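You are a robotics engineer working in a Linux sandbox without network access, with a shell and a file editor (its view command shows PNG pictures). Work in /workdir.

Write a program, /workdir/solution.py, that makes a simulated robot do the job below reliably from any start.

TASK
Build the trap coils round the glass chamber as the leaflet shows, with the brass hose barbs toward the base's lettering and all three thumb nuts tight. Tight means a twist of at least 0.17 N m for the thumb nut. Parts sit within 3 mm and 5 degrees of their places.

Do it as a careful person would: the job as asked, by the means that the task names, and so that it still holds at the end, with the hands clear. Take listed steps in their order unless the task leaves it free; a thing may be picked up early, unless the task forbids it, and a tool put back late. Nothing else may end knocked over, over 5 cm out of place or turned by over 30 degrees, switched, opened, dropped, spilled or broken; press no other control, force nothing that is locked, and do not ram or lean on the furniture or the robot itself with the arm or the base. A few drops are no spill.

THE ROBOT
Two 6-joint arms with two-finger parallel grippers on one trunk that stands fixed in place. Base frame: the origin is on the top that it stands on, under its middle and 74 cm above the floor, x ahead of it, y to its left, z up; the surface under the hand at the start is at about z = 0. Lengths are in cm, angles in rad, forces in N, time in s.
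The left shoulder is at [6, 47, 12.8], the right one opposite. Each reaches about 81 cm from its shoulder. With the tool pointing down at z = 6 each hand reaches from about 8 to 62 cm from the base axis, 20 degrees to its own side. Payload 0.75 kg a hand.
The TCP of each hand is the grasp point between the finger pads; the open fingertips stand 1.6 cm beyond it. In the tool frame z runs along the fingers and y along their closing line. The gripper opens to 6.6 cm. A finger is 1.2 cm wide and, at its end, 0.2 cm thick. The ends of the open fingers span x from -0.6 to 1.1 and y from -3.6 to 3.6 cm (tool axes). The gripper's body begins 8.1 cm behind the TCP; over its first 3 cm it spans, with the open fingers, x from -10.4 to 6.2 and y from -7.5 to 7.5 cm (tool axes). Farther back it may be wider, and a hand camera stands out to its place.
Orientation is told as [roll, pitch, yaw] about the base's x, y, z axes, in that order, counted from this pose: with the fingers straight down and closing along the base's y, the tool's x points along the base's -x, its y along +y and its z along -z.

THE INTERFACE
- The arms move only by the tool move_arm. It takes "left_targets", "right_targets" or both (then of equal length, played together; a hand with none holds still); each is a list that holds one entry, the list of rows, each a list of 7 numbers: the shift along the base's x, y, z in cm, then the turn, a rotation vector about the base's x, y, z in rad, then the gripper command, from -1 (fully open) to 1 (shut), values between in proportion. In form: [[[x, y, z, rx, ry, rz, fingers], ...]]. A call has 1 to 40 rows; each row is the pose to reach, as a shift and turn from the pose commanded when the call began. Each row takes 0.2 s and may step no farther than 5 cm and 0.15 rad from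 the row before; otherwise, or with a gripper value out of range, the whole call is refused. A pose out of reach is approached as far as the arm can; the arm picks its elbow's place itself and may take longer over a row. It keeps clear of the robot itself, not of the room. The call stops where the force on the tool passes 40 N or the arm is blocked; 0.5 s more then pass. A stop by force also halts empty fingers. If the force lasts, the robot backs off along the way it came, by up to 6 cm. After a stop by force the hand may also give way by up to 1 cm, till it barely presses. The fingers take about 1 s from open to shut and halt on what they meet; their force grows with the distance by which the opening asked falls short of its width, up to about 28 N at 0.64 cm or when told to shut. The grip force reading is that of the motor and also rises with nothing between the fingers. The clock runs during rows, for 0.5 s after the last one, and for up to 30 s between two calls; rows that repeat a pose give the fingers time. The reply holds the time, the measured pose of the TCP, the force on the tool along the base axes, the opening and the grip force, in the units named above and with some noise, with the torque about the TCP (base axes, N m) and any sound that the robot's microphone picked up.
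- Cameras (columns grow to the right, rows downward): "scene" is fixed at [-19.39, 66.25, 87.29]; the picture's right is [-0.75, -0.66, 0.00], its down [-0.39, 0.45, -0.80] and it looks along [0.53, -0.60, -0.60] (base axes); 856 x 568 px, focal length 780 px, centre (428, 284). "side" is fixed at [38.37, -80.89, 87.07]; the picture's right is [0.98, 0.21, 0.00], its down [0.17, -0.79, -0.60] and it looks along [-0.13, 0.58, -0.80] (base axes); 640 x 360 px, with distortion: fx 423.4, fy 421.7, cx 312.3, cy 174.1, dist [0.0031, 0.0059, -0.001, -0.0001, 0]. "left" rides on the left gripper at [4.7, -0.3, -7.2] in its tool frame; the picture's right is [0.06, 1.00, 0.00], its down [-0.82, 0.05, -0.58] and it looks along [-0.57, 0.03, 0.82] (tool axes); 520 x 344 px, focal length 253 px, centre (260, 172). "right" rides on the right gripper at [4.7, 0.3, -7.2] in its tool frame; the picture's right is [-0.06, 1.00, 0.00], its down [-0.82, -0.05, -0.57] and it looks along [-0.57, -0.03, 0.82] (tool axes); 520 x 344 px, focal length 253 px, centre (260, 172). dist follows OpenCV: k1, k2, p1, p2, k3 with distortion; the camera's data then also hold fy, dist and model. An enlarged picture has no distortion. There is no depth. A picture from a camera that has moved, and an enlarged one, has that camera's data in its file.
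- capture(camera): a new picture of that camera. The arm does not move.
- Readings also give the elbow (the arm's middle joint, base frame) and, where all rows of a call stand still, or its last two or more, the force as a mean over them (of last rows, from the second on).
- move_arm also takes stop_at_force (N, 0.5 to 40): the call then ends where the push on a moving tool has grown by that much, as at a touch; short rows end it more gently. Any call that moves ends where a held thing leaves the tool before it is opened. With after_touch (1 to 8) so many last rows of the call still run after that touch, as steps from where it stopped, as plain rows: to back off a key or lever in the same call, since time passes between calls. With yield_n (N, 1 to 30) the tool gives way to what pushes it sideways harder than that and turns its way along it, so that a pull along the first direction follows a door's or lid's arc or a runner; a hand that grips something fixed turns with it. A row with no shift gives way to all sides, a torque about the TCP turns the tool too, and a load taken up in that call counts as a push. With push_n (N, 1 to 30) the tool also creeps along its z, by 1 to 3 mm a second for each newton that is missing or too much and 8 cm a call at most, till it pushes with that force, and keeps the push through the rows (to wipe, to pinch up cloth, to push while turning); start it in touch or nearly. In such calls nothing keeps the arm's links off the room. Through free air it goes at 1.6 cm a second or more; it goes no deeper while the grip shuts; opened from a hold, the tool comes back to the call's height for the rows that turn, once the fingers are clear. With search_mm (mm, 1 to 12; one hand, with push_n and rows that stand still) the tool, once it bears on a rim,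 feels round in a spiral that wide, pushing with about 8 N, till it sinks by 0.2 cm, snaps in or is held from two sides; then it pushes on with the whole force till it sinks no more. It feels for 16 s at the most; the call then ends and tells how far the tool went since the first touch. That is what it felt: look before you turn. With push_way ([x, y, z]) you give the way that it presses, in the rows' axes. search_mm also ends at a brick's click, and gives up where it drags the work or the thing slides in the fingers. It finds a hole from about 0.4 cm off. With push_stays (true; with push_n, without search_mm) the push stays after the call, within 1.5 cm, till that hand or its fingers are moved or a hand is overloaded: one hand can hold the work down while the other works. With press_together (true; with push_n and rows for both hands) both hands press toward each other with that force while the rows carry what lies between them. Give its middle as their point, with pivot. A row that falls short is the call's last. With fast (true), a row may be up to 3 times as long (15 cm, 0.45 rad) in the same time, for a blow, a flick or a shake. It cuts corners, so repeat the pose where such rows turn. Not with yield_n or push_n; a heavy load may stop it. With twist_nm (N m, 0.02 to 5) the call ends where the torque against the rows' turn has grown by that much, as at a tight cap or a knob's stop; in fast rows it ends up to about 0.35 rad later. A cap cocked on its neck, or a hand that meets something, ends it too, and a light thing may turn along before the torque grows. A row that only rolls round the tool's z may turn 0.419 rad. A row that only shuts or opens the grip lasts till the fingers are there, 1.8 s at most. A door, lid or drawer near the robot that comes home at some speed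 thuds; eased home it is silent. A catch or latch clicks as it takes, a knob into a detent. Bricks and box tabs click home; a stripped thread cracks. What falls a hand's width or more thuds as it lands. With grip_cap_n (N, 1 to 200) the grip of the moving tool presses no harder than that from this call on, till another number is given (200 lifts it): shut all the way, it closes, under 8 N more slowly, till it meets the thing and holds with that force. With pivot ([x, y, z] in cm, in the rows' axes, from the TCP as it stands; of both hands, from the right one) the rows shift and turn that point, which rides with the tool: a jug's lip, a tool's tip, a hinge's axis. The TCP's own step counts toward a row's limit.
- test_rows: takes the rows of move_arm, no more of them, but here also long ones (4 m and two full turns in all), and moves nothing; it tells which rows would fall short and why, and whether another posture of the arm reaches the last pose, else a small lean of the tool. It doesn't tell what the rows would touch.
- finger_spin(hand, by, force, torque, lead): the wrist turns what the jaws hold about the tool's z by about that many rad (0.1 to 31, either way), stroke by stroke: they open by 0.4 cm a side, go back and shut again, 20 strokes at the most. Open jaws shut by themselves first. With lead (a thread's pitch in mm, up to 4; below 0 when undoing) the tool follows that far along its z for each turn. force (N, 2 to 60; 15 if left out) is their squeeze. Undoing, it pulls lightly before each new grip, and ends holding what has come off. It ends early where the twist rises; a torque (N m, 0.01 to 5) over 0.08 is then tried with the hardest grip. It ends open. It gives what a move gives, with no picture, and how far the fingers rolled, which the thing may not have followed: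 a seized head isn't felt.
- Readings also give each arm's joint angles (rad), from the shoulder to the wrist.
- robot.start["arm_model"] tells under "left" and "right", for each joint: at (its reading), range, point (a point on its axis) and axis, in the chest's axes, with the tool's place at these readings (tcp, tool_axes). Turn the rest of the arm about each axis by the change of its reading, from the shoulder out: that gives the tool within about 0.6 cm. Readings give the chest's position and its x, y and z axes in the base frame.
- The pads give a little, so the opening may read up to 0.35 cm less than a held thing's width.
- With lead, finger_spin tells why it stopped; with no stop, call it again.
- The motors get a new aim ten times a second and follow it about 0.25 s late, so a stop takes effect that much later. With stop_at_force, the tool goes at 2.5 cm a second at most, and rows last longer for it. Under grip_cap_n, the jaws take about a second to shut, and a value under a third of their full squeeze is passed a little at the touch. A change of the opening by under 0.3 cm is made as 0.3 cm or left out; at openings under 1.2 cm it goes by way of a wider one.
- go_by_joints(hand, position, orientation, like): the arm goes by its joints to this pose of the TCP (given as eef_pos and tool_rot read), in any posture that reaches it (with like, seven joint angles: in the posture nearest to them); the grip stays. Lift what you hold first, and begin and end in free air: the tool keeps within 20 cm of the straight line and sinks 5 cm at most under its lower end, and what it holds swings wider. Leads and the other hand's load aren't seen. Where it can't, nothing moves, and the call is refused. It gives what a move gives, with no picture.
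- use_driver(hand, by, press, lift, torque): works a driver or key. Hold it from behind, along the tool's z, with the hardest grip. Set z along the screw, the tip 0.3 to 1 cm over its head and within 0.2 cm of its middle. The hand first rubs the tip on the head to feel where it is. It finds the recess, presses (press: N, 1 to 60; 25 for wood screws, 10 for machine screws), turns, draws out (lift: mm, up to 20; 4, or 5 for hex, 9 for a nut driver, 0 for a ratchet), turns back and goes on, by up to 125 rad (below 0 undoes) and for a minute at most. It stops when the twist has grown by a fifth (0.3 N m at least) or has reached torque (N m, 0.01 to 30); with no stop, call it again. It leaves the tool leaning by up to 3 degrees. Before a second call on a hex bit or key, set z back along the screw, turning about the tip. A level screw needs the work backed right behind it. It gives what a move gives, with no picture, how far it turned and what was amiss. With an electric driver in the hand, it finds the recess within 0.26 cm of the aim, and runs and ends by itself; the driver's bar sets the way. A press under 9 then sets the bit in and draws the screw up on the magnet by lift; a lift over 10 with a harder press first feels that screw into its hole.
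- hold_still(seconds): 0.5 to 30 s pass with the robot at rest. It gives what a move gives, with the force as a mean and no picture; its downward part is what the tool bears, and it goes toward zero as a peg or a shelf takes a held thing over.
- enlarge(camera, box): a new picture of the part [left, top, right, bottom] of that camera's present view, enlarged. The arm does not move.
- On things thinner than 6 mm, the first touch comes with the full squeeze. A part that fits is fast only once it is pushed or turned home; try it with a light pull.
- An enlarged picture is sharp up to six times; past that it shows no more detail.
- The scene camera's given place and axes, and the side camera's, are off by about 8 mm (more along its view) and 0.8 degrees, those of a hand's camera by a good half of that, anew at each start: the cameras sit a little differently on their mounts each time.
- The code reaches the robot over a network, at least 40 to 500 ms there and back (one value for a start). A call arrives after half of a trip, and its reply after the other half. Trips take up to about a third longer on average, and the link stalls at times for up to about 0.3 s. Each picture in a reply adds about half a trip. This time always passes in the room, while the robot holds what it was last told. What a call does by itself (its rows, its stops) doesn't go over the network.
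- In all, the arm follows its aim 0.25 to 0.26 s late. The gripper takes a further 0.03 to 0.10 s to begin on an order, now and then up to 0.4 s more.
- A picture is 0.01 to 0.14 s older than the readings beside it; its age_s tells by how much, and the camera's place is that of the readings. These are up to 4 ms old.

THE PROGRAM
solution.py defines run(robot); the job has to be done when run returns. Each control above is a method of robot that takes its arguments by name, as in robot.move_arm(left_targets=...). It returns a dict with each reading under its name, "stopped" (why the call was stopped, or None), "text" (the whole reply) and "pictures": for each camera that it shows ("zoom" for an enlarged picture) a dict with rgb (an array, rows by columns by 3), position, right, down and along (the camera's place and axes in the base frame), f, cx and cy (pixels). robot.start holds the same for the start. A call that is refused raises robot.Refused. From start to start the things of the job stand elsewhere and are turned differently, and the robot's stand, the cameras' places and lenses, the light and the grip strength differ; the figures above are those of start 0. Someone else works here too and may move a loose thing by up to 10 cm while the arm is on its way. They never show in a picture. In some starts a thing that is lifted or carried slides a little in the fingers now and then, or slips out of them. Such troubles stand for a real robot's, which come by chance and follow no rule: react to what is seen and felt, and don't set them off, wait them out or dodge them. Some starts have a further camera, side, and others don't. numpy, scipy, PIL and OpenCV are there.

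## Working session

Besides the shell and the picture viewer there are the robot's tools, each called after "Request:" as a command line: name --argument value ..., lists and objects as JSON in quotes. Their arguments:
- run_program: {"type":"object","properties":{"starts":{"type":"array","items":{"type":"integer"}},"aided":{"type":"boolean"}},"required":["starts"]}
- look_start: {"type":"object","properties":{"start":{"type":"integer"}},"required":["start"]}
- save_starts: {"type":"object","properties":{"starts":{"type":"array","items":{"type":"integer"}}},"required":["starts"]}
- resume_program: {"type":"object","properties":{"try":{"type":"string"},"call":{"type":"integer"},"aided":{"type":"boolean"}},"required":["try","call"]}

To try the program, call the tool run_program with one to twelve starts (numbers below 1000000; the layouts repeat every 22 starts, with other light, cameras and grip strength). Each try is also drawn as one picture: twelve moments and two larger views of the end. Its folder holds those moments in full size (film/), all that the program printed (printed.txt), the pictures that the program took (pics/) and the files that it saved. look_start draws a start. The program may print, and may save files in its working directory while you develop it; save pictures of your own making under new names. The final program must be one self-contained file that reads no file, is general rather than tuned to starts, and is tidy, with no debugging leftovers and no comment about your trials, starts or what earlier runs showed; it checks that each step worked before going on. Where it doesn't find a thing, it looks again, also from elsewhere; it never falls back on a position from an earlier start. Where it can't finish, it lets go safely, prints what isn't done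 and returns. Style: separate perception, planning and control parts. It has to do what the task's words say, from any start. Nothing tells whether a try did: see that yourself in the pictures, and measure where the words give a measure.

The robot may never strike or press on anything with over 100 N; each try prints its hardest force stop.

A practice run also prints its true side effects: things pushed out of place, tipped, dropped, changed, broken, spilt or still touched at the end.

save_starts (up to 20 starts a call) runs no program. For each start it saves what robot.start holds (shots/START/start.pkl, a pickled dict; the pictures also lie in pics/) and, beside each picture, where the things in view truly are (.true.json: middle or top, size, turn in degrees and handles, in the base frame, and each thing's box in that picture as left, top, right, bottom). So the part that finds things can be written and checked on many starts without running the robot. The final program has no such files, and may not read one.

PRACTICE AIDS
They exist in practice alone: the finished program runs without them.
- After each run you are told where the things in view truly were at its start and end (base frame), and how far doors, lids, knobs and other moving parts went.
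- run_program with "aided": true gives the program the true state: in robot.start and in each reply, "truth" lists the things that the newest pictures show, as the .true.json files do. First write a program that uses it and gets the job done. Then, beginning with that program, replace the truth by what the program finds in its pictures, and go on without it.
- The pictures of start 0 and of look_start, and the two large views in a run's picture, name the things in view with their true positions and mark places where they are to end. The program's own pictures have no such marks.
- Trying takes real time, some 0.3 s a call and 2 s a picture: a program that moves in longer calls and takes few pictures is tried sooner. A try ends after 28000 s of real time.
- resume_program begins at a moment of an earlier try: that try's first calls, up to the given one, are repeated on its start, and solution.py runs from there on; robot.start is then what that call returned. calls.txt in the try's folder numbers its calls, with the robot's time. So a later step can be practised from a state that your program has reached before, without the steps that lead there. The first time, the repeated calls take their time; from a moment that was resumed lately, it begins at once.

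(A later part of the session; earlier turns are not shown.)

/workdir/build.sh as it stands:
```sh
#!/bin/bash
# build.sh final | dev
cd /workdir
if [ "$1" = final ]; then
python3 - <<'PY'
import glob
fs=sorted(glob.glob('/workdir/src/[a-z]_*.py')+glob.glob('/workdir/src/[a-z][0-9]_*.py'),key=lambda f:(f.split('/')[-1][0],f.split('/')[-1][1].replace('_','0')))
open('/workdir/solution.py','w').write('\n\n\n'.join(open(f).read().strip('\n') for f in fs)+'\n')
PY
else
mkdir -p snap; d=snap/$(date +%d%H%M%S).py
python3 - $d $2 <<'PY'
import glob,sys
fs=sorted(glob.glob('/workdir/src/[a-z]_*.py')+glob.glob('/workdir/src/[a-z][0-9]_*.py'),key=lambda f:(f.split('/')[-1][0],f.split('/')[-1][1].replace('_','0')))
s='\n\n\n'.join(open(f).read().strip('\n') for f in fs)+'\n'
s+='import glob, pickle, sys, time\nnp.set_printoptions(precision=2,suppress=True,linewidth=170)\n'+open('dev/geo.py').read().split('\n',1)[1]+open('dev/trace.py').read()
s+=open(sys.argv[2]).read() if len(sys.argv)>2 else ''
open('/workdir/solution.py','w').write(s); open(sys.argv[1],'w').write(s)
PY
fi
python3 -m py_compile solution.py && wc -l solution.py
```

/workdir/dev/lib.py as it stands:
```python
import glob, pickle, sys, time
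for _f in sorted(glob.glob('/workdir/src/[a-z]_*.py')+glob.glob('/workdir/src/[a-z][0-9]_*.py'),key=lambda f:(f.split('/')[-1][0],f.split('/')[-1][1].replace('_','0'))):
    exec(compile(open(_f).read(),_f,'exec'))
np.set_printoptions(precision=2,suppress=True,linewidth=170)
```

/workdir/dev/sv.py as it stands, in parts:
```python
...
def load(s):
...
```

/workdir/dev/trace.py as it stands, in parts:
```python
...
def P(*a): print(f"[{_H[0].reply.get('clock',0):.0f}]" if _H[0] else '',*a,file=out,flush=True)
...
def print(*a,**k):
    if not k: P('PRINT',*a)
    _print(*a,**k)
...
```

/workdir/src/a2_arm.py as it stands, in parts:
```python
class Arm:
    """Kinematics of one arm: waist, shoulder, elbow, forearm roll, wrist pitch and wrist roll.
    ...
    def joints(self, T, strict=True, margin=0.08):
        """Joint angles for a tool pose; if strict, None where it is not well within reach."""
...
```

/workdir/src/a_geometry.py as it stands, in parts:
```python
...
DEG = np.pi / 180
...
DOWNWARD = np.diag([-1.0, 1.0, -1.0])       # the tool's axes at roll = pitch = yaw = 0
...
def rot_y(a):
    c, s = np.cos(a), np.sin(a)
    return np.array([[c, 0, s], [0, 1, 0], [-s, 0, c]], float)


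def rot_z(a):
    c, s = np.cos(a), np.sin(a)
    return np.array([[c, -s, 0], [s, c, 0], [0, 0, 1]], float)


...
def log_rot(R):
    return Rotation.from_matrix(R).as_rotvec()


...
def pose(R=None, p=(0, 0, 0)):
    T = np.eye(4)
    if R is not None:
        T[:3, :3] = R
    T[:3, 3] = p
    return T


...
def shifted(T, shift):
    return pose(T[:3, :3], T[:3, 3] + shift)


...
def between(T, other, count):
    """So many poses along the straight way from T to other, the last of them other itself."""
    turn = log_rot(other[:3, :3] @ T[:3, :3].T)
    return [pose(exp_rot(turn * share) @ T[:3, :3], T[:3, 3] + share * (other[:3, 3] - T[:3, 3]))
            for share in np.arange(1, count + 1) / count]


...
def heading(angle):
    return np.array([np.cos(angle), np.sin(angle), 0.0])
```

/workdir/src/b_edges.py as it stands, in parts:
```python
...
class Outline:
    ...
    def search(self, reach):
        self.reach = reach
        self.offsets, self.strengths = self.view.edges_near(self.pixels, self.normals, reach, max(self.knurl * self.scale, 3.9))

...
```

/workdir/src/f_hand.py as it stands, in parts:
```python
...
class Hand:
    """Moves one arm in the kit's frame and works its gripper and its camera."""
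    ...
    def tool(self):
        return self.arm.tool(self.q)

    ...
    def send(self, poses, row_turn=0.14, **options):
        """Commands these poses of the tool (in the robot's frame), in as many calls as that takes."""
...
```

Request:
run_program --starts '[3,7,14,19]' --aided true

```text
start 3: the program ran to its end; ended at 1622 s after 854 calls; force stops 0; side effects: none; picture: runs/025_start3/film.png
truly, at the start (base frame, cm): cooling plate middle [12.9, -13.3, 0.5], turned -53.0 degrees; magnet coil middle [42.3, -4.6, 0.9], turned -104.0 degrees; cooling plate middle [24.6, -37.3, 0.5], turned -80.0 degrees; magnet coil middle [45.0, -35.1, 0.9], turned -94.0 degrees; glass trap chamber middle [49.0, -51.0, 3.5], turned 60.0 degrees; spacer middle [29.2, 3.4, 1.8], turned 13.0 degrees; spacer middle [52.2, 6.1, 1.8], turned -154.0 degrees; spacer middle [37.2, 16.8, 1.8], turned -121.0 degrees; thumb nut middle [45.1, -26.3, 0.7], turned -87.0 degrees; thumb nut middle [34.8, -48.3, 0.7], turned 163.0 degrees; thumb nut middle [22.6, -48.5, 0.7], turned -170.0 degrees; narrow shield tube middle [45.8, 50.3, 4.5], turned -90.0 degrees; heater sleeve middle [35.8, 47.8, 2.9], turned -90.0 degrees; wide shield lid middle [28.8, 57.3, 0.8], turned -90.0 degrees; leaflet middle [62.2, 35.3, 13.3], turned -90.0 degrees; swab tube middle [31.3, -66.0, 4.9], turned -90.0 degrees
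truly, at the end (base frame, cm): 
spacer 1: injected drop
spacer 1: injected drop
thumb nut 1: injected drop
thumb nut 1: injected drop
thumb nut 1: injected drop
thumb nut 1: the thumb nut lies the other way up
thumb nut 1: there is no free way to take a thumb nut
thumb nut 1: the thumb nut lies the other way up
thumb nut 1: the thumb nut is not where it was seen
thumb nut 1: the thumb nut lies the other way up
thumb nut 1: there is no free way to take a thumb nut
Stopping: the thumb nut 1 could not be placed
Not done: place the thumb nut 1; place the thumb nut 2; place the thumb nut 3; tighten thumb nut 1; tighten thumb nut 2; tighten thumb nut 3

start 7: the program ran to its end; ended at 3016 s after 1356 calls; force stops 0; side effects: none; picture: runs/025_start7/film.png
truly, at the start (base frame, cm): cooling plate middle [21.3, 1.7, 0.5], turned 11.0 degrees; magnet coil middle [41.8, 3.4, 0.9], turned -89.0 degrees; cooling plate middle [28.7, -46.6, 0.5], turned 93.0 degrees; magnet coil middle [48.3, -53.1, 0.9], turned -173.0 degrees; glass trap chamber middle [34.7, -7.2, 3.5], turned -124.0 degrees; spacer middle [19.2, -12.4, 1.8], turned 37.0 degrees; spacer middle [11.4, 1.5, 1.8], turned -4.0 degrees; spacer middle [43.9, -6.3, 1.8], turned 78.0 degrees; thumb nut middle [34.4, -34.6, 0.7], turned 1.0 degrees; thumb nut middle [17.4, -23.6, 0.7], turned 161.0 degrees; thumb nut middle [27.4, -8.6, 0.7], turned 177.0 degrees; narrow shield tube middle [45.8, 50.3, 4.5], turned -90.0 degrees; heater sleeve middle [35.8, 47.8, 2.9], turned -90.0 degrees; wide shield lid middle [28.8, 57.3, 0.8], turned -90.0 degrees; leaflet middle [62.2, 35.3, 13.3], turned -90.0 degrees; copper solenoid middle [36.8, 21.8, 3.8], turned -90.0 degrees
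truly, at the end (base frame, cm): cooling plate middle [34.8, -18.8, 1.5], turned -90.0 degrees; magnet coil middle [35.8, -18.8, 2.9], turned -90.0 degrees; cooling plate middle [34.9, -18.7, 9.7], turned -90.0 degrees; magnet coil middle [35.8, -18.7, 8.3], turned -90.0 degrees; glass trap chamber middle [34.8, -18.7, 4.5], turned -124.0 degrees; spacer middle [32.2, -14.2, 5.6], turned 112.0 degrees; spacer middle [40.0, -18.8, 5.6], turned 39.0 degrees; spacer middle [32.2, -23.3, 5.6], turned 9.0 degrees; thumb nut middle [32.2, -14.2, 11.4], turned 94.0 degrees; thumb nut middle [7.1, -35.9, 1.2], turned -145.0 degrees; thumb nut middle [40.0, -18.7, 11.4], turned -177.0 degrees; heater sleeve middle [35.8, 47.8, 2.9], turned -90.0 degrees; narrow shield tube middle [45.8, 50.3, 4.5], turned -90.0 degrees; swab tube middle [31.3, -66.0, 4.9], turned -90.0 degrees; wide shield lid middle [28.8, 57.3, 0.8], turned -90.0 degrees; lens brush middle [23.8, -66.0, 5.2], turned -90.0 degrees
lower cooling plate: the cooling plate is not where it was seen
spacer 1: injected drop
spacer 1: injected drop
thumb nut 1: injected drop
thumb nut 1: injected drop
thumb nut 1: injected drop
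thumb nut 3: no thumb nut is to be seen on the table
thumb nut 3: the left hand's camera does not make out the base
thumb nut 3: the left hand's camera does not make out the base
thumb nut 3: no thumb nut is to be seen on the table
thumb nut 3: the left hand's camera does not make out the base
thumb nut 3: the left hand's camera does not make out the base
thumb nut 3: no thumb nut is to be seen on the table
thumb nut 3: the left hand's camera does not make out the base
thumb nut 3: the left hand's camera does not make out the base
Stopping: the thumb nut 3 could not be placed
Not done: place the thumb nut 3; tighten thumb nut 1; tighten thumb nut 2; tighten thumb nut 3

start 14: the program ran to its end; ended at 1520 s after 743 calls; force stops 0; side effects: none; picture: runs/025_start14/film.png
truly, at the start (base frame, cm): cooling plate middle [19.9, -2.1, 0.5], turned 15.0 degrees; magnet coil middle [42.2, -1.6, 0.9], turned 93.0 degrees; cooling plate middle [20.7, -29.6, 0.5], turned -131.0 degrees; magnet coil middle [43.6, -47.2, 0.9], turned -149.0 degrees; glass trap chamber middle [54.4, -46.7, 3.5], turned 46.0 degrees; spacer middle [18.9, -13.8, 1.8], turned -58.0 degrees; spacer middle [34.1, 8.6, 1.8], turned -124.0 degrees; spacer middle [26.9, 13.6, 1.8], turned 93.0 degrees; thumb nut middle [39.0, -35.5, 0.7], turned -148.0 degrees; thumb nut middle [22.9, -49.8, 0.7], turned 123.0 degrees; thumb nut middle [19.8, -44.7, 0.7], turned -76.0 degrees; narrow shield tube middle [45.8, 50.3, 4.5], turned -90.0 degrees; heater sleeve middle [35.8, 47.8, 2.9], turned -90.0 degrees; swab tube middle [31.3, -66.0, 4.9], turned -90.0 degrees; wide shield lid middle [28.8, 57.2, 0.8], turned -90.0 degrees; dropper bottle middle [38.3, -66.0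, 4.5], turned -90.0 degrees
truly, at the end (base frame, cm): cooling plate middle [34.9, -18.7, 1.5], turned -90.0 degrees; magnet coil middle [34.3, -17.9, 8.3], turned 30.0 degrees; cooling plate middle [34.8, -18.7, 9.7], turned -90.0 degrees; magnet coil middle [35.7, -18.8, 2.9], turned -90.0 degrees; glass trap chamber middle [34.8, -18.8, 4.5], turned 106.0 degrees; spacer middle [32.2, -23.3, 5.6], turned 68.0 degrees; spacer middle [40.0, -18.7, 5.6], turned -148.0 degrees; spacer middle [32.2, -14.2, 5.6], turned 66.0 degrees; thumb nut middle [32.4, -41.5, 0.7], turned -40.0 degrees; thumb nut middle [14.3, -63.0, 1.2], turned -59.0 degrees; thumb nut middle [17.8, -50.8, 0.7], turned 60.0 degrees; narrow shield tube middle [45.8, 50.3, 4.5], turned -90.0 degrees; heater sleeve middle [35.8, 47.8, 2.9], turned -90.0 degrees; leaflet middle [62.2, 35.3, 13.3], turned -90.0 degrees; wide shield lid middle [28.8, 57.2, 0.8], turned -90.0 degrees; copper solenoid middle [36.8, 21.8, 3.8], turned -90.0 degrees
spacer 1: injected drop
spacer 1: injected drop
thumb nut 1: injected drop
thumb nut 1: the thumb nut lies the other way up
thumb nut 1: injected drop
thumb nut 1: the thumb nut lies the other way up
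thumb nut 1: injected drop
thumb nut 1: the thumb nut lies the other way up
thumb nut 1: the fingers closed to 0.0 cm, which is not the thumb nut's width
thumb nut 1: no thumb nut is to be seen on the table
thumb nut 1: no thumb nut is to be seen on the table
Stopping: the thumb nut 1 could not be placed
Not done: place the thumb nut 1; place the thumb nut 2; place the thumb nut 3; tighten thumb nut 1; tighten thumb nut 2; tighten thumb nut 3

start 19: the program ran to its end; ended at 1589 s after 1029 calls; force stops 0; side effects: none; picture: runs/025_start19/film.png
truly, at the start (base frame, cm): cooling plate middle [30.1, -0.1, 0.5], turned -91.0 degrees; magnet coil middle [45.7, -3.2, 0.9], turned -88.0 degrees; cooling plate middle [11.8, -20.5, 0.5], turned -56.0 degrees; magnet coil middle [61.1, -51.1, 0.9], turned -128.0 degrees; glass trap chamber middle [21.9, -52.5, 3.5], turned 65.0 degrees; spacer middle [32.4, -10.8, 1.8], turned -66.0 degrees; spacer middle [31.1, 13.9, 1.8], turned 136.0 degrees; spacer middle [11.5, 0.2, 1.8], turned 52.0 degrees; thumb nut middle [38.1, -33.2, 0.7], turned 178.0 degrees; thumb nut middle [31.5, -41.2, 0.7], turned -174.0 degrees; thumb nut middle [46.1, -43.2, 0.7], turned 105.0 degrees; narrow shield tube middle [45.8, 50.3, 4.5], turned -90.0 degrees; heater sleeve middle [35.8, 47.8, 2.9], turned -90.0 degrees; wide shield lid middle [28.8, 57.2, 0.8], turned -90.0 degrees; leaflet middle [62.2, 35.3, 13.3], turned -90.0 degrees; copper solenoid middle [36.8, 21.8, 3.8], turned -90.0 degrees
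truly, at the end (base frame, cm): cooling plate middle [34.9, -18.8, 9.7], turned -90.0 degrees; magnet coil middle [35.8, -18.8, 2.9], turned -90.0 degrees; cooling plate middle [34.8, -18.8, 1.5], turned -90.0 degrees; magnet coil middle [34.4, -19.6, 8.3], turned 150.0 degrees; glass trap chamber middle [34.8, -18.7, 4.5], turned -26.0 degrees; spacer middle [32.2, -23.3, 5.6], turned -113.0 degrees; spacer middle [40.0, -18.7, 5.6], turned -25.0 degrees; spacer middle [32.2, -14.3, 5.6], turned -66.0 degrees; thumb nut middle [20.8, -41.7, 0.7], turned 96.0 degrees; thumb nut middle [17.7, -45.5, 0.7], turned 170.0 degrees; thumb nut middle [40.0, -18.8, 11.4], turned -90.0 degrees; narrow shield tube middle [45.8, 50.3, 4.5], turned -90.0 degrees; dust blower middle [15.3, -66.0, 5.8], turned -90.0 degrees; heater sleeve middle [35.8, 47.8, 2.9], turned -90.0 degrees; wide shield lid middle [28.8, 57.2, 0.8], turned -90.0 degrees; leaflet middle [62.2, 35.3, 13.3], turned -90.0 degrees
spacer 1: injected drop
spacer 1: injected drop
thumb nut 1: injected drop
thumb nut 1: injected drop
thumb nut 1: injected drop
thumb nut 2: the thumb nut lies the other way up
thumb nut 2: the fingers closed to 0.0 cm, which is not the thumb nut's width
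thumb nut 2: the thumb nut is not where it was seen
thumb nut 2: no thumb nut is to be seen on the table
thumb nut 2: no thumb nut is to be seen on the table
thumb nut 2: no thumb nut is to be seen on the table
thumb nut 2: no thumb nut is to be seen on the table
thumb nut 2: no thumb nut is to be seen on the table
thumb nut 2: no thumb nut is to be seen on the table
Stopping: the thumb nut 2 could not be placed
Not done: place the thumb nut 2; place the thumb nut 3; tighten thumb nut 1; tighten thumb nut 2; tighten thumb nut 3
```

```bash
cd /workdir && awk '/CK.*spacer 1/,/CK.*upper coil/' runs/025_start14/out.txt | grep -vE "sight|push miss|slide miss|settle" | cut -c1-210 | head -70
```

```text
[322] CK 150 spacer 1
[322] TAKE right spacer [-15.85   4.93] cost 0.14 lean 0 part in tool [0.2 0.  3.4] q [ 66.  22. 105.   0.  53.  -7.] end [5.2  0.   3.85]
[328]   locate 0.98 178 [-15.92   4.96   0.1 ] moved [-0.07  0.03] -0.0 tilt 0 low 0.10 d19
[332]   locate 0.98 178 [-15.91   4.95   0.09] moved [ 0.01 -0.01] -0.0 tilt 0 low 0.09 d20
[342]   held 0.96 82 [ 0.4   0.29 -0.01] [ 0.02 -0.02  0.  ] at [-15.86   5.03   4.03] tilt 0.4 w 1.29 d21
[352] TRUTH [('spacer', array([-15.6,   9.8,   0.5]), 90)]
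[352] PRINT spacer 1: injected drop
[352] BACK_OFF left
[355] BACK_OFF right
[368]   stacked 0.14 164 [0.03 0.04 0.77] z 4.57 tilt 0.4 d22
[368] LOOK_ROUND right
[435] MAP coo0.89[-14. -11.] spa0.88[-1. 27.] coi0.88[ 8. 17.] thu0.87[  4. -17.] thu0.83[-12. -31.] thu0.80[-15. -26.] spa0.65[-8. 32.] spa0.62[-15.   7.]/90
[435] TAKE right spacer [-0.7  27.34] cost 0.96 lean -24 part in tool [1.23 0.   3.31] q [61. 54. 52. -2. 49.  4.] end [5.2  0.   3.85]
[450]   locate 0.98 129 [-0.73 27.37  0.1 ] moved [-0.03  0.03] -0.0 tilt 0 low 0.10 d23
[455]   locate 0.99 180 [-0.74 27.39  0.07] moved [-0.02  0.02] -0.0 tilt 0 low 0.07 d24
[470]   held 0.98 112 [-0.21 -0.27  0.  ] [ 0.06 -0.01  0.09] at [-0.78 27.21  3.53] tilt 0.4 w 1.29 d25
[479] TRUTH [('spacer', array([-15.6,   9.8,   0.5]), 90)]
[479] PRINT spacer 1: injected drop
[479] BACK_OFF left
[483] BACK_OFF right
[497]   stacked 0.23 132 [ 0.04 -0.12 -0.34] z 3.46 tilt 1.0 d26
[497] LOOK_ROUND right
[564] MAP thu0.89[  4. -17.] coo0.87[-14. -11.] spa0.86[-1. 27.] spa0.83[-8. 32.] coi0.81[ 8. 17.] thu0.78[-12. -31.] thu0.76[-15. -26.] thu0.65[ 4. 44.]/90 spa0.63[-15.   7.]/90
[564] TAKE right spacer [-0.83 27.27] cost 0.96 lean -24 part in tool [1.23 0.   3.31] q [61. 54. 52. -2. 49.  4.] end [5.2  0.   3.85]
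[578]   locate 0.98 128 [-0.87 27.3   0.1 ] moved [-0.04  0.02] -0.0 tilt 0 low 0.09 d27
[583]   locate 0.99 180 [-0.85 27.32  0.08] moved [0.01 0.02] -0.0 tilt 0 low 0.08 d28
[594]   held 1.00 108 [ 0.32  0.02 -0.  ] [-0.09  0.01  0.06] at [-0.88 27.22  3.58] tilt 0.2 w 1.26 d29
[594] ENTER right
[601]   held 0.91 108 [-0.02 -0.44  0.  ] [-0.02  0.    0.04] at [ 5.25 -0.03 13.5 ] tilt 0.7 w 1.26 d30
[608]   held 0.92 108 [-0.02 -0.08 -0.  ] [ 0.01 -0.01 -0.  ] at [ 5.1  -0.06 10.97] tilt 1.7 w 1.26 d31
[622]   stacked 0.86 153 [-0.01  0.06  0.09] z 3.89 tilt 0.4 d32
[622] CK 290 spacer 2
[622] TAKE right spacer [-7.85 32.31] cost 0.95 lean -24 part in tool [1.23 0.   3.31] q [68. 59. 44.  3. 53. -7.] end [-2.6   4.5   3.85]
[630]   locate 0.96 123 [-7.92 32.34  0.1 ] moved [-0.07  0.03] -0.0 tilt 0 low 0.10 d33
[635]   locate 0.98 180 [-7.91 32.34  0.09] moved [0. 0.] -0.0 tilt 0 low 0.09 d34
[646]   held 0.95 104 [-0.52 -0.25 -0.81] [ 0.   -0.03  0.13] at [-7.92 32.37  3.56] tilt 0.3 w 1.23 d35
[646] ENTER right
[653]   held 0.87 104 [ 0.08 -0.36 -0.01] [-0.01 -0.    0.02] at [-2.8   4.46 13.2 ] tilt 0.4 w 1.23 d36
[660]   held 0.90 104 [-0.04  0.11 -0.8 ] [ 0. -0. -0.] at [-2.61  4.54 11.15] tilt 0.1 w 1.23 d37
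[675]   stacked 0.86 152 [-0.03 -0.    0.13] z 3.93 tilt 0.3 d38
[675] CK 319 spacer 3
[675] TAKE right spacer [-15.02   7.32] cost 0.89 lean 40 part in tool [1.9  0.   2.62] q [ 63.  58.  55.   5. 106.   6.] end [-22.   3.   0.]
[683]   locate 0.90 148 [-14.93   7.49   0.9 ] moved [0.09 0.17] 0.3 tilt 92 low 0.08 d39
[688]   locate 0.88 148 [-14.92   7.52   0.85] moved [0.01 0.03] -0.0 tilt 93 low -0.05 d40
[698]   held 0.94 90 [ 0.56 -1.38  1.51] [ 0.    0.   -0.06] at [-14.98   7.42   4.36] tilt 89.0 w 1.23 d41
[698] SET_DOWN right
[708]   held 0.98 92 [0.06 0.35 0.  ] [-0.01  0.    0.  ] at [-21.99   2.88   2.26] tilt 0.8 w 1.23 d42
[719]   TRUTH [('spacer', array([-23.4,   3.5,   1.7]), 0)] believed [-21.99   2.93   1.8 ] 0
[726]   locate 0.97 180 [-21.91   2.93   0.14] moved [ 0.09 -0.  ] -0.0 tilt 0 low 0.13 d43
[726] TAKE right spacer [-21.9    2.93] cost 0.12 lean 0 part in tool [0.2 0.  3.4] q [ 75.  16. 113.  -0.  51.   1.] end [-2.6  -4.5   3.85]
[730]   locate 0.98 178 [-21.9    2.95   0.12] moved [0.   0.02] -0.0 tilt 0 low 0.12 d44
[734]   locate 0.98 178 [-21.91   2.96   0.1 ] moved [-0.01  0.01] -0.0 tilt 0 low 0.10 d45
[747]   held 0.86 76 [ 0.15 -0.1   0.  ] [0.05 0.01 0.05] at [-21.92   2.96   4.06] tilt 0.2 w 1.23 d46
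[747] ENTER right
[754]   held 0.95 78 [-0.17  0.46 -0.  ] [ 0.02 -0.   -0.05] at [-2.37 -4.55 13.23] tilt 0.5 w 1.23 d47
[762]   held 0.97 76 [ 0.07 -0.23 -0.  ] [-0.01  0.    0.06] at [-2.68 -4.51 11.09] tilt 0.8 w 1.23 d48
[776]   stacked 0.91 162 [-0.01  0.    0.19] z 3.99 tilt 0.2 d49
[776] CK 374 upper coil
```

```bash
cd /workdir && for s in 14 19; do echo == $s; awk '/CK.*thumb nut 1/,/END/' runs/025_start$s/out.txt | grep -vE "sight|push miss|slide miss|settle|BACK_OFF|LOOK_R" | cut -c1-200 | head -56; done
```

```text
== 14
[884] CK 435 thumb nut 1
[884] TAKE right thumb nut [  4.18 -16.73] cost 0.04 lean 0 part in tool [0.2 0.  1.9] q [ 17.  23. 106.   1.  50. -42.] end [ 5.2  0.  10.7]
[891]   locate 0.84 192 [  4.22 -16.69   0.02] moved [0.04 0.04] 0.0 tilt 0 low 0.02 d62
[898]   locate 0.85 200 [  4.21 -16.68   0.  ] moved [-0.    0.01] 0.0 tilt 0 low 0.00 d63
[909]   held 0.92 143 [0.17 0.51 0.01] [-0.05 -0.01  0.01] at [  4.35 -16.64   3.96] tilt 0.2 w 2.38 d64
[921] TRUTH [('thumb ', array([ -3.1, -21.6,   0.7]), 180)]
[921] PRINT thumb nut 1: injected drop
[934]   stacked 0.18 189 [-0.07  0.08  0.54] z 10.74 tilt 1.1 d65
[1000] MAP thu0.85[ -2. -23.] thu0.80[-12. -31.] thu0.78[-15. -26.]
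[1000] TAKE right thumb nut [ -2.45 -22.79] cost 0.02 lean 0 part in tool [0.2 0.  1.9] q [  9.  11. 123.   1.  45.  -5.] end [ 5.2  0.  10.7]
[1013]   locate 0.69 192 [ -2.45 -22.75  -0.26] moved [0.01 0.03] -0.0 tilt 0 low -0.26 d66
[1013] PRINT thumb nut 1: the thumb nut lies the other way up
[1013] TAKE right thumb nut [-15.01 -25.98] cost 0.71 lean 20 part in tool [-0.14  0.    1.94] q [  3.   4. 135.   2.  60.   3.] end [ 5.2  0.  10.7]
[1019]   locate 0.88 171 [-14.95 -25.95   0.04] moved [0.06 0.03] -0.0 tilt 0 low 0.04 d67
[1023]   locate 0.86 157 [-14.95 -25.96   0.02] moved [ 0. -0.] 0.0 tilt 0 low 0.02 d68
[1036]   held 1.00 108 [-3.34 -5.32  1.59] [ 0.02 -0.08  0.02] at [-14.69 -26.13   3.97] tilt 6.8 w 2.34 d69
[1048] TRUTH [('thumb ', array([ -3.1, -21.6,   0.7]), 180)]
[1048] PRINT thumb nut 1: injected drop
[1061]   stacked 0.16 191 [ 0.01  0.02 -0.02] z 10.18 tilt 0.3 d70
[1129] MAP thu0.86[-17. -32.] thu0.80[ -2. -23.] thu0.79[-12. -31.]
[1129] TAKE right thumb nut [ -2.49 -22.8 ] cost 0.02 lean 0 part in tool [0.2 0.  1.9] q [  9.  11. 123.   1.  45.  -5.] end [ 5.2  0.  10.7]
[1141]   locate 0.70 192 [ -2.44 -22.77  -0.27] moved [0.05 0.03] 0.0 tilt 0 low -0.27 d71
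[1141] PRINT thumb nut 1: the thumb nut lies the other way up
[1141] TAKE right thumb nut [-11.98 -31.  ] cost 0.85 lean 20 part in tool [-0.14  0.    1.94] q [  3.   5. 134. -15.  57. -30.] end [ 5.2  0.  10.7]
[1148]   locate 0.88 172 [-11.92 -30.98   0.05] moved [0.06 0.02] -0.0 tilt 0 low 0.05 d72
[1152]   locate 0.84 161 [-11.9  -31.     0.05] moved [ 0.02 -0.02] -0.0 tilt 0 low 0.05 d73
[1161]   held 0.99 106 [ 0.5  -5.59 -0.82] [ 0.12 -0.04 -0.  ] at [-11.72 -30.91   4.07] tilt 5.8 w 2.34 d74
[1173] TRUTH [('thumb ', array([ -3.1, -21.6,   0.7]), 180), ('thumb ', array([-20.6, -43.6,   1.5]), 90)]
[1173] PRINT thumb nut 1: injected drop
[1186]   stacked 0.17 190 [ 0.05 -0.05  0.55] z 10.75 tilt 0.8 d75
[1252] MAP thu0.80[ -2. -23.] thu0.78[-17. -32.] thu0.67[ 4. 44.]/90
[1252] TAKE right thumb nut [ -2.46 -22.79] cost 0.02 lean 0 part in tool [0.2 0.  1.9] q [  9.  11. 123.   1.  45.  -5.] end [ 5.2  0.  10.7]
[1265]   locate 0.70 192 [ -2.41 -22.77  -0.25] moved [0.05 0.02] -0.0 tilt 0 low -0.25 d76
[1265] PRINT thumb nut 1: the thumb nut lies the other way up
[1265] TAKE right thumb nut [-17.03 -32.05] cost 2.74 lean 20 part in tool [-0.14  0.    1.94] q [ -4.  -2. 141. -12.  58. -24.] end [ 5.2  0.  10.7]
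[1270]   travel short [ 0.33 -0.41  0.14] [ 0.7  -0.18 -1.26] clock: 1270.3 left_eef_pos: [39.73, 46.8, 31.69] left_tool_rot: [0.0, 0.026, 0.0] left_contact_force: [0.2, 0.4, 0.5] left_moment: [-0.02,
[1270]   locate 0.89 178 [-17.02 -32.03   0.06] moved [0.01 0.02] -0.0 tilt 0 low 0.06 d77
[1329]   locate 0.97 182 [-17.02 -32.02   0.03] moved [0.   0.01] 0.0 tilt 0 low 0.03 d78
[1372] PRINT thumb nut 1: the fingers closed to 0.0 cm, which is not the thumb nut's width
[1376]   travel short [  2.48  30.29 -30.55] [17.55 -4.87  6.35] clock: 1376.2 left_eef_pos: [39.73, 46.81, 31.69] left_tool_rot: [0.0, 0.026, 0.0] left_contact_force: [0.4, 0.4, 0.3] left_moment: [-0
[1380]   travel short [-6.56 30.3   3.71] [42.31 -7.53 -5.84] clock: 1379.5 left_eef_pos: [39.73, 46.81, 31.69] left_tool_rot: [0.0, 0.026, 0.0] left_contact_force: [0.1, -0.9, 0.3] left_moment: [0.01
[1380]   stacked 0.00 0 [0. 0. 0.] z 10.20 tilt 0.0 d79
[1387]   travel short [-8.78 34.54  1.2 ] [ 33.52 -27.53  -4.86] clock: 1387.0 left_eef_pos: [39.73, 46.81, 31.69] left_tool_rot: [0.0, 0.026, 0.0] left_contact_force: [-0.8, 0.1, 0.1] left_moment: [0
[1390]   travel short [-10.61  42.53  -3.01] [ 32.79 -42.13  -3.86] clock: 1389.5 left_eef_pos: [39.73, 46.8, 31.69] left_tool_rot: [0.0, 0.026, 0.0] left_contact_force: [0.0, 0.4, -0.3] left_moment: 
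[1392]   travel short [-40.93  31.06  55.9 ] [62.87 -5.04  0.03] clock: 1392.2 left_eef_pos: [39.73, 46.81, 31.69] left_tool_rot: [0.0, 0.026, 0.0] left_contact_force: [0.6, 0.5, -0.2] left_moment: [-
[1397]   travel short [-49.69  35.47  48.03] [65.77 28.67 -6.82] clock: 1397.3 left_eef_pos: [39.73, 46.81, 31.69] left_tool_rot: [0.0, 0.026, 0.0] left_contact_force: [-0.4, 1.0, -0.3] left_moment: [
[1402]   travel short [-94.37 -34.58 138.72] [-73.96  10.3  -14.19] clock: 1401.9 left_eef_pos: [39.73, 46.81, 31.69] left_tool_rot: [0.0, 0.026, 0.0] left_contact_force: [-0.7, 0.5, 0.6] left_moment:
[1407]   travel short [-62.69  15.68  80.7 ] [-9.27 74.86 -6.81] clock: 1407.1 left_eef_pos: [39.73, 46.81, 31.69] left_tool_rot: [0.0, 0.026, 0.0] left_contact_force: [0.7, 0.0, 0.1] left_moment: [0.
[1413]   travel short [-46.52  72.47  17.47] [78.98 37.19 -7.25] clock: 1413.3 left_eef_pos: [39.73, 46.81, 31.69] left_tool_rot: [0.0, 0.026, 0.0] left_contact_force: [0.8, -1.2, -0.4] left_moment: [
[1419]   travel short [-45.57  70.66  43.83] [ 71.53  45.77 -18.49] clock: 1419.4 left_eef_pos: [39.73, 46.81, 31.69] left_tool_rot: [0.0, 0.026, 0.0] left_contact_force: [0.6, -0.1, 0.4] left_moment:
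[1424]   travel short [-35.34  79.75  23.78] [ 84.5   31.18 -28.68] clock: 1424.3 left_eef_pos: [39.73, 46.81, 31.69] left_tool_rot: [0.0, 0.026, 0.0] left_contact_force: [-0.8, -0.1, 1.1] left_moment
[1430]   travel short [ -6.45  47.45 -57.58] [ 23.91 -69.26  -7.44] clock: 1430.1 left_eef_pos: [39.73, 46.81, 31.69] left_tool_rot: [0.0, 0.026, 0.0] left_contact_force: [-0.4, -0.8, 0.2] left_moment
[1433]   travel short [-28.72  46.09  -2.08] [ 82.61   3.   -20.42] clock: 1432.6 left_eef_pos: [39.73, 46.81, 31.69] left_tool_rot: [0.0, 0.026, 0.0] left_contact_force: [0.3, -0.3, 1.0] left_moment:
[1436]   travel short [-26.64  51.67 -30.97] [ 77.43 -15.24 -19.5 ] clock: 1436.2 left_eef_pos: [39.73, 46.81, 31.69] left_tool_rot: [0.0, 0.026, 0.0] left_contact_force: [-0.4, 0.6, 0.1] left_moment:
[1439]   travel short [-47.11  18.59  39.78] [21.95 69.57 -6.98] clock: 1438.8 left_eef_pos: [39.73, 46.81, 31.69] left_tool_rot: [0.0, 0.026, 0.0] left_contact_force: [0.1, 0.0, -0.8] left_moment: [0
[1445]   travel short [-12.62  78.56 -62.72] [ 21.77 -85.97  -7.97] clock: 1444.6 left_eef_pos: [39.73, 46.81, 31.69] left_tool_rot: [0.0, 0.026, 0.0] left_contact_force: [0.4, 0.2, 0.2] left_moment: 
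== 19
[854] CK 467 thumb nut 1
[854] TAKE right thumb nut [ -3.28 -22.44] cost 0.00 lean 0 part in tool [0.2 0.  1.9] q [ 14.  10. 125.   0.  45.  -2.] end [ 5.2  0.  10.7]
[860]   locate 0.82 196 [ -3.26 -22.48   0.02] moved [ 0.03 -0.03] 0.0 tilt 0 low 0.02 d69
[863]   locate 0.87 194 [ -3.24 -22.49   0.04] moved [ 0.02 -0.01] -0.0 tilt 0 low 0.04 d70
[872]   held 0.84 134 [0.27 1.42 0.  ] [-0.07  0.05  0.05] at [ -3.1  -22.55   4.38] tilt 0.9 w 2.34 d71
[883] TRUTH [('spacer', array([-2.1,  3.9,  6.1]), 180)]
[883] PRINT thumb nut 1: injected drop
[894]   stacked 0.17 190 [-0.05  0.06  0.61] z 10.81 tilt 1.0 d72
[954] MAP thu0.88[ 11. -24.] thu0.83[  3. -14.] thu0.80[-17. -27.]
[954] TAKE right thumb nut [  3.3  -14.44] cost 0.01 lean 0 part in tool [0.2 0.  1.9] q [ 24.  24. 106.   0.  50.  -6.] end [ 5.2  0.  10.7]
[967]   locate 0.66 194 [  3.32 -14.46   0.  ] moved [ 0.02 -0.02] -0.0 tilt 0 low 0.00 d73
[970]   locate 0.86 193 [  3.34 -14.46   0.02] moved [ 0.02 -0.01] 0.0 tilt 0 low 0.02 d74
[978]   held 0.91 141 [-0.13 -0.24  0.02] [-0.02  0.01  0.01] at [  3.43 -14.31   4.  ] tilt 0.4 w 2.4 d75
[989] TRUTH [('spacer', array([-2.1,  3.9,  6.1]), 180)]
[989] PRINT thumb nut 1: injected drop
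[1001]   stacked 0.18 190 [-0.06  0.08  0.6 ] z 10.80 tilt 1.2 d76
[1060] MAP thu0.87[ -8. -17.] thu0.87[ 11. -24.] thu0.81[-17. -27.] thu0.55[ 4. 44.]/90
[1060] TAKE right thumb nut [ -7.62 -17.23] cost 0.01 lean 0 part in tool [0.2 0.  1.9] q [ 29.   7. 130.   0.  44.  -2.] end [ 5.2  0.  10.7]
[1073]   locate 0.81 195 [ -7.61 -17.27   0.01] moved [ 0.02 -0.04] 0.0 tilt 0 low 0.01 d77
[1078]   locate 0.89 193 [ -7.59 -17.25   0.03] moved [0.01 0.01] -0.0 tilt 0 low 0.02 d78
[1087]   held 0.91 137 [0.3  0.02 0.01] [-0.05  0.   -0.  ] at [ -7.56 -17.39   4.06] tilt 0.5 w 2.37 d79
[1098] TRUTH [('spacer', array([-2.1,  3.9,  6.1]), 180), ('thumb ', array([-13.8, -23.4,   1.1]), 180)]
[1098] PRINT thumb nut 1: injected drop
[1109]   stacked 0.19 190 [-0.04  0.08  0.5 ] z 10.70 tilt 1.1 d80
[1169] MAP thu0.86[ 11. -24.] thu0.81[-14. -23.] thu0.80[-17. -27.]
[1169] TAKE right thumb nut [ 11.3  -24.43] cost 0.09 lean 0 part in tool [0.2 0.  1.9] q [  6.  31.  95.   0.  55. 126.] end [ 5.2  0.  10.7]
[1180]   locate 0.82 196 [ 11.25 -24.44   0.04] moved [-0.05 -0.01] -0.0 tilt 0 low 0.04 d81
[1184]   locate 0.88 194 [ 11.27 -24.43   0.05] moved [0.01 0.01] 0.0 tilt 0 low 0.05 d82
[1192]   held 0.92 136 [-0.6  -1.49  0.  ] [ 0.19 -0.03  0.01] at [ 11.2  -24.54   3.94] tilt 1.6 w 2.34 d83
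[1192] ENTER right
[1204]   held 0.94 134 [0.26 1.3  0.02] [-0.01  0.    0.01] at [ 5.09  0.04 13.21] tilt 1.4 w 2.34 d84
[1213]   held 0.98 128 [-0.09 -0.36 -0.01] [ 0.02 -0.   -0.01] at [ 5.31  0.05 11.16] tilt 1.2 w 2.34 d85
[1220]   stacked 0.87 190 [0.06 0.   0.57] z 10.77 tilt 0.1 d86
[1220] CK 656 thumb nut 2
[1220] TAKE right thumb nut [-14.02 -22.93] cost 0.61 lean 20 part in tool [-0.14  0.    1.94] q [ 19.   7. 133.   2.  61.   3.] end [-2.6  4.5 10.7]
[1227]   locate 0.82 181 [-14.03 -23.    -0.11] moved [-0.01 -0.07] -0.0 tilt 0 low -0.11 d87
[1230]   locate 0.81 184 [-14.02 -22.99  -0.29] moved [0.01 0.01] -0.0 tilt 0 low -0.29 d88
[1230] PRINT thumb nut 2: the thumb nut lies the other way up
[1230] TAKE right thumb nut [-17.14 -26.78] cost 2.68 lean 20 part in tool [-0.14  0.    1.94] q [  0.  -1. 141.   6.  60.  11.] end [-2.6  4.5 10.7]
[1234]   travel short [ 0.03  0.38 -0.07] [ 0.41  0.09 -1.25] clock: 1234.5 left_eef_pos: [39.46, 46.91, 31.3] left_tool_rot: [0.002, 0.028, 0.003] left_contact_force: [1.1, 0.3, 0.8] left_moment: [0.
[1234]   locate 0.99 182 [-17.14 -26.79   0.07] moved [ 0.   -0.02] 0.0 tilt 0 low 0.07 d89
[1289]   locate 0.96 185 [-17.14 -26.79   0.06] moved [-0.  0.] 0.0 tilt 0 low 0.06 d90
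[1326] PRINT thumb nut 2: the fingers closed to 0.0 cm, which is not the thumb nut's width
[1330]   travel short [-1.66 41.37 10.78] [19.75  2.26 10.22] clock: 1329.8 left_eef_pos: [39.46, 46.91, 31.3] left_tool_rot: [0.002, 0.028, 0.003] left_contact_force: [-0.3, -0.3, -0.1] left_moment: 
[1333]   travel short [-21.26  38.87  60.88] [38.5  -0.48 -2.18] clock: 1332.7 left_eef_pos: [39.46, 46.91, 31.3] left_tool_rot: [0.002, 0.028, 0.003] left_contact_force: [0.0, 0.3, 0.7] left_moment: 
[1333]   stacked 0.00 0 [0. 0. 0.] z 10.20 tilt 0.0 d91
[1335]   travel short [-6.65 42.65 24.01] [26.17  1.5  10.75] clock: 1335.3 left_eef_pos: [39.46, 46.91, 31.3] left_tool_rot: [0.002, 0.028, 0.003] left_contact_force: [0.0, 0.2, -0.2] left_moment: [0
[1336]   travel short [-5.93 38.2  19.89] [13.84  1.8  12.85] clock: 1336.3 left_eef_pos: [39.46, 46.91, 31.3] left_tool_rot: [0.002, 0.028, 0.003] left_contact_force: [0.4, -0.1, -1.1] left_moment: [
[1337]   travel short [-36.45  35.47  80.18] [14.16 -0.82 13.78] clock: 1337.4 left_eef_pos: [39.46, 46.91, 31.3] left_tool_rot: [0.002, 0.028, 0.003] left_contact_force: [-0.5, 0.2, 0.0] left_moment:
[1338]   travel short [-38.85  37.02  96.32] [27.82 -1.41 12.23] clock: 1338.5 left_eef_pos: [39.46, 46.91, 31.3] left_tool_rot: [0.002, 0.028, 0.003] left_contact_force: [0.7, -0.4, 0.5] left_moment:
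[1343]   travel short [-62.71   4.52 158.74] [-19.27   3.63   5.85] clock: 1343.1 left_eef_pos: [39.46, 46.91, 31.3] left_tool_rot: [0.002, 0.028, 0.003] left_contact_force: [0.0, 0.4, -0.5] left_mome
[1348]   travel short [  35.41  -21.69 -166.3 ] [-9.33 41.87 12.28] clock: 1348.5 left_eef_pos: [39.46, 46.91, 31.3] left_tool_rot: [0.002, 0.028, 0.003] left_contact_force: [-0.1, -0.4, 0.3] left_mom
[1350]   travel short [-6.24 31.37 99.43] [33.87  9.32 12.26] clock: 1350.5 left_eef_pos: [39.46, 46.91, 31.3] left_tool_rot: [0.002, 0.028, 0.003] left_contact_force: [0.2, -0.3, -0.2] left_moment: [
[1353]   travel short [ -3.69  37.24 126.89] [44.85 10.24  5.44] clock: 1353.0 left_eef_pos: [39.46, 46.91, 31.3] left_tool_rot: [0.002, 0.028, 0.003] left_contact_force: [-0.3, -0.5, -0.7] left_momen
[1355]   travel short [  5.21  41.02 111.13] [48.03  9.75  0.92] clock: 1355.1 left_eef_pos: [39.46, 46.91, 31.3] left_tool_rot: [0.002, 0.028, 0.003] left_contact_force: [-1.0, -0.7, 0.0] left_moment
[1356]   travel short [13.27 25.33 28.91] [  9.99 -39.31  12.59] clock: 1356.2 left_eef_pos: [39.46, 46.91, 31.3] left_tool_rot: [0.002, 0.028, 0.003] left_contact_force: [0.8, 0.9, 0.0] left_moment: 
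```

```bash
cd /workdir && awk '$2>1228 && $2<1335' runs/025_start19/calls.txt | cut -c1-330 | head -50; ls runs/025_start19 | grep -v "^d[0-9]"
```

```text
661 1229.7 s move_arm
662 1229.8 s capture
663 1230.1 s enlarge
664 1231.6 s move_arm
665 1234.5 s move_arm
666 1234.6 s capture
667 1234.9 s enlarge
668 1236.3 s move_arm
669 1239.7 s move_arm
670 1242.9 s move_arm
671 1246.8 s move_arm
672 1250.6 s move_arm
673 1254.4 s move_arm
674 1258.3 s move_arm
675 1262.1 s move_arm
676 1265.9 s move_arm
677 1269.7 s move_arm
678 1273.7 s move_arm
679 1277.5 s move_arm
680 1281.3 s move_arm
681 1285.1 s move_arm
682 1289.0 s move_arm
683 1289.0 s capture
684 1289.3 s enlarge
685 1292.6 s move_arm
686 1296.2 s move_arm
687 1300.3 s move_arm
688 1304.7 s move_arm
689 1309.2 s move_arm
690 1313.6 s move_arm
691 1318.1 s move_arm
692 1322.7 s move_arm
693 1323.7 s move_arm
694 1325.9 s move_arm
695 1328.9 s move_arm
696 1329.8 s move_arm
697 1331.8 s move_arm
698 1332.7 s move_arm
699 1332.8 s capture
700 1333.0 s enlarge
701 1334.4 s move_arm
calls.txt
ck_120.pkl
ck_148.pkl
ck_297.pkl
ck_355.pkl
ck_410.pkl
ck_441.pkl
ck_467.pkl
ck_56.pkl
ck_656.pkl
ck_86.pkl
film
film.png
out.txt
pics
printed.txt
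solution.py
state.pkl
```

```bash
cd /workdir && grep -l "travel short" runs/0[12]*/out.txt | tr '\n' ' '; grep -h "TAKE" runs/02[012]*/out.txt | python3 -c "
import sys,re
L=[]
for l in sys.stdin:
    q=[float(x) for x in re.search(r' q \[(.*?)\]',l).group(1).split()]; L.append((q[2],q[1],q[4],l[:150]))
L.sort(reverse=True)
print(len(L))
for x in L[:14]: print(x[3])
"; python3 -c "
import pickle,numpy as np
s=pickle.load(open('shots/0/start.pkl','rb')); m=s['arm_model']['right']; print(np.round(np.array(m['range'])*57.3,1).tolist(), np.round(np.array(m['at'])*57.3,1)); print(np.round(m['point'],1))
exec(open('dev/geo.py').read()); a=Arm(s,'right'); print(a.low/DEG,a.high/DEG)"
```

```text
runs/019_start0/out.txt runs/019_start1/out.txt runs/021_start13/out.txt runs/021_start3/out.txt runs/021_start8/out.txt runs/022_start14/out.txt runs/022_start16/out.txt runs/022_start28/out.txt runs/022_start30/out.txt runs/022_start32/out.txt runs/023_start3/out.txt runs/024_start14/out.txt runs/025_start14/out.txt runs/025_start19/out.txt runs/025_start7/out.txt 293
[1109] TAKE right thumb nut [-12.28 -29.82] cost 0.76 lean 10 part in tool [0.03 0.   1.94] q [  2.  -3. 140.  -6.  52. -24.] end [-2.6 -4.5 10.7]

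[927] TAKE right thumb nut [-10.28 -25.25] cost 0.13 lean 0 part in tool [0.2 0.  1.9] q [ 10.  -4. 139.  -0.  44.  -5.] end [ 5.2  0.  10.7]

[889] TAKE right thumb nut [-15.28 -29.21] cost 1.21 lean 20 part in tool [-0.14  0.    1.94] q [  3.   2. 138.  -5.  60.  -9.] end [-2.6  4.5 10.7]

[1104] TAKE right thumb nut [-15.27 -29.23] cost 1.10 lean 20 part in tool [-0.14  0.    1.94] q [  3.   2. 138.  -5.  60.  -9.] end [-2.6  4.5 10.7]

[1259] TAKE right thumb nut [-24.48 -13.05] cost 0.51 lean 10 part in tool [0.03 0.   1.94] q [ 68.  -1. 138.   1.  53.   8.] end [-2.6 -4.5 10.7]

[1042] TAKE right thumb nut [-15.56 -18.98] cost 0.28 lean 10 part in tool [0.03 0.   1.94] q [ 37.  -1. 138.  -2.  53.  -7.] end [-2.6  4.5 10.7]

[512] TAKE right cooling plate [-17.96 -13.63] cost 0.08 lean 0 part in tool [0.25 3.15 2.  ] q [ 42.  -1. 138.   1.  44. -26.] end [0.   0.   9.25]

[268] TAKE right glass chamber [-12.88 -33.8 ] cost 2.64 lean 10 part in tool [-0.83  0.    6.86] q [ -5. -16. 138. -11.  60. -74.] end [0.   0.   1.0
[995] TAKE right thumb nut [-12.17 -24.93] cost 0.62 lean 10 part in tool [0.03 0.   1.94] q [ 14.  -1. 137.  -3.  53. -13.] end [-2.6 -4.5 10.7]

[603] TAKE right cooling plate [-14.13 -10.89] cost 0.17 lean 0 part in tool [0.25 3.15 1.8 ] q [ 41.  -1. 137.   0.  43.  54.] end [0.   0.   9.25]

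[658] TAKE right cooling plate [-11.5  -23.87] cost 0.17 lean 0 part in tool [0.25 3.15 2.  ] q [  8.  -2. 137.  -0.  44. -50.] end [0.   0.   9.25]

[282] TAKE right glass chamber [-15.54 -27.68] cost 1.75 lean 10 part in tool [-0.83  0.    6.86] q [  2. -15. 137.   1.  68.   2.] end [0.   0.   1.0
[726] TAKE right cooling plate [-12.56 -34.72] cost 3.96 lean 24 part in tool [ 0.12 -3.15  1.9 ] q [  2.   6. 136. -13.  61. -21.] end [0.   0.   9.2
[561] TAKE right cooling plate [-12.91 -34.51] cost 3.52 lean 24 part in tool [ 0.04 -3.15  2.08] q [  2.   5. 136. -12.  61. -20.] end [0.   0.   9.2
[[-175.0, 175.0], [-104.0, 70.0], [0.0, 0.0], [2.0, 178.0], [-175.0, 175.0], [-105.0, 126.0], [-175.0, 175.0]] [ 35.5 -13.9   0.   81.3  -0.  113.6  35.4]
[[  6.  -47.   -4.8]
 [  6.  -47.    0. ]
 [  6.  -47.    0. ]
 [  4.8 -47.8  30.6]
 [ 19.8 -37.1  38.3]
 [ 27.4 -31.8  42.1]
 [ 27.2 -31.9  31.6]]
[-175.    -92.74   -9.25 -175.   -105.04 -175.  ] [175.    81.26 166.75 175.   125.96 175.  ]
```

```bash
cd /workdir && grep -H "travel short" runs/019*/out.txt runs/02[1-4]*/out.txt runs/025_start7/out.txt | cut -c6-110 | head -40
```

```text
019_start0/out.txt:[279]   travel short [ 0.09 -0.92 -0.04] [-0.4   0.05 -0.81] clock: 278.7 left_eef_pos
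019_start0/out.txt:[738]   travel short [ 0.73 -0.79 -0.19] [ 0.13  0.28 -0.74] clock: 737.8 left_eef_pos
019_start0/out.txt:[1075]   travel short [-0.3   0.91 -0.28] [-0.04  0.01 -0.85] clock: 1074.9 left_eef_p
019_start0/out.txt:[1281]   travel short [-0.87  0.22  0.06] [ 0.13 -0.34 -0.76] clock: 1281.0 left_eef_p
019_start1/out.txt:[675]   travel short [-0.74  0.41 -0.35] [ 0.05 -0.32 -0.83] clock: 675.1 left_eef_pos
019_start1/out.txt:[998]   travel short [-0.44  0.61 -0.74] [-0.01 -0.27 -0.8 ] clock: 998.3 left_eef_pos
021_start13/out.txt:[432]   travel short [ 0.48  0.75 -0.16] [0.54 0.   0.55] clock: 431.7 left_eef_pos: 
021_start3/out.txt:[409]   travel short [-0.39 -0.39  0.01] [-0.44  0.15  0.59] clock: 409.3 left_eef_pos
021_start8/out.txt:[188]   travel short [ 0.08 -1.57 -0.35] [-0.14  0.32 -0.9 ] clock: 187.5 left_eef_pos
022_start14/out.txt:[554]   travel short [ 0.99  0.03 -0.17] [ 0.14 -0.17 -0.72] clock: 554.4 left_eef_po
022_start16/out.txt:[396]   travel short [ 0.05 -0.51 -0.25] [-0.28  0.04 -0.72] clock: 395.7 left_eef_po
022_start16/out.txt:[617]   travel short [ 0.93 -0.3  -0.58] [-0.46 -0.16 -0.88] clock: 616.6 left_eef_po
022_start28/out.txt:[382]   travel short [-0.53 -1.33  0.3 ] [ 0.06 -0.06 -1.27] clock: 381.9 left_eef_po
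022_start30/out.txt:[334]   travel short [-0.29 -0.56 -0.25] [-0.24  0.15 -0.85] clock: 333.6 left_eef_po
022_start32/out.txt:[568]   travel short [-0.2  -0.88 -0.1 ] [-0.53  0.03  0.47] clock: 567.7 left_eef_po
023_start3/out.txt:[185]   travel short [0.08 0.77 0.14] [ 0.43 -0.09  0.6 ] clock: 184.9 left_eef_pos: [
024_start14/out.txt:[186]   travel short [-0.67 -1.93  0.03] [ 0.12  0.17 -1.23] clock: 185.7 left_eef_po
024_start14/out.txt:[398]   travel short [-0.11 -1.   -0.2 ] [-0.09  0.17 -0.77] clock: 398.1 left_eef_po
024_start14/out.txt:[428]   travel short [-0.09 -1.66  0.41] [-0.42 -0.06 -1.08] clock: 428.1 left_eef_po
025_start7/out.txt:[1806]   travel short [-0.02 -0.68 -0.11] [-0.41  0.34  0.9 ] clock: 1806.2 left_eef_p
025_start7/out.txt:[2289]   travel short [ 0.14 -0.07  0.41] [ 0.38  0.09 -0.59] clock: 2288.7 left_eef_p
```

```bash
cd /workdir && cat > dev/exp_reach.py <<'E'
def run(robot):
    h=Hand(robot,'right',np.eye(4))
    def rows(Ts): return [[[float(v) for v in np.r_[T[:3,3]-h.command[:3,3],log_rot(T[:3,:3]@h.command[:3,:3].T),-1]] for T in Ts]]
    first=True
    for r,z,lean,roll,w in [(11.8,9,20,11,0),(11.8,2,20,11,0),(11.8,2,30,11,0),(11.8,9,30,11,0),(13.5,9,20,0,0),(13.5,2,20,0,0),(16,9,0,0,0),(14,9,0,0,0),(12,9,0,0,0),(14,2,0,0,0),(12,2,0,0,0),(14,9,0,90,0),(16,9,0,90,0),(16,9,0,170,0),(19,9,0,170,0),(12,9,20,0,60),(12,2,20,0,60),(14,2,0,0,60),(16,2,0,0,90),(20,2,0,0,90),(30,2,0,0,90),(40,2,0,0,90),(14,20,0,0,0),(14,30,0,0,0)]:
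        T=pose(rot_z(w*DEG)@rot_y(lean*DEG)@rot_z(roll*DEG)@DOWNWARD,np.array([6,-47,z])+r*heading(w*DEG))
        q=h.nominal.joints(T,strict=False)
        t=robot.test_rows(right_targets=rows([T]))
        P((r,z,lean,roll,w),(q/DEG).round(),t['text'][:330].replace('\n',' | '))
        if first: P({k:v for k,v in t.items() if k!='text'}); first=False
    T=pose(rot_y(20*DEG)@DOWNWARD,(6+11,-47,9))
    for goal in (T,shifted(T,(-1,0,0)),shifted(T,(-3,0,0)),shifted(T,(-3,0,0)),shifted(T,(8,0,3))):
        h.send(between(h.command,goal,20 if goal is T else 4)); P(goal[:3,3],h.tool[:3,3],(h.read/DEG).round(1),[l for l in h.reply['text'].split('\n') if not l.startswith(('left_','right_','chest','clock'))],{k:v for k,v in h.reply.items() if not k.startswith(('left_','right_','chest','clock','text'))})
E
./build.sh dev dev/exp_reach.py
```

```text
2229 solution.py
```

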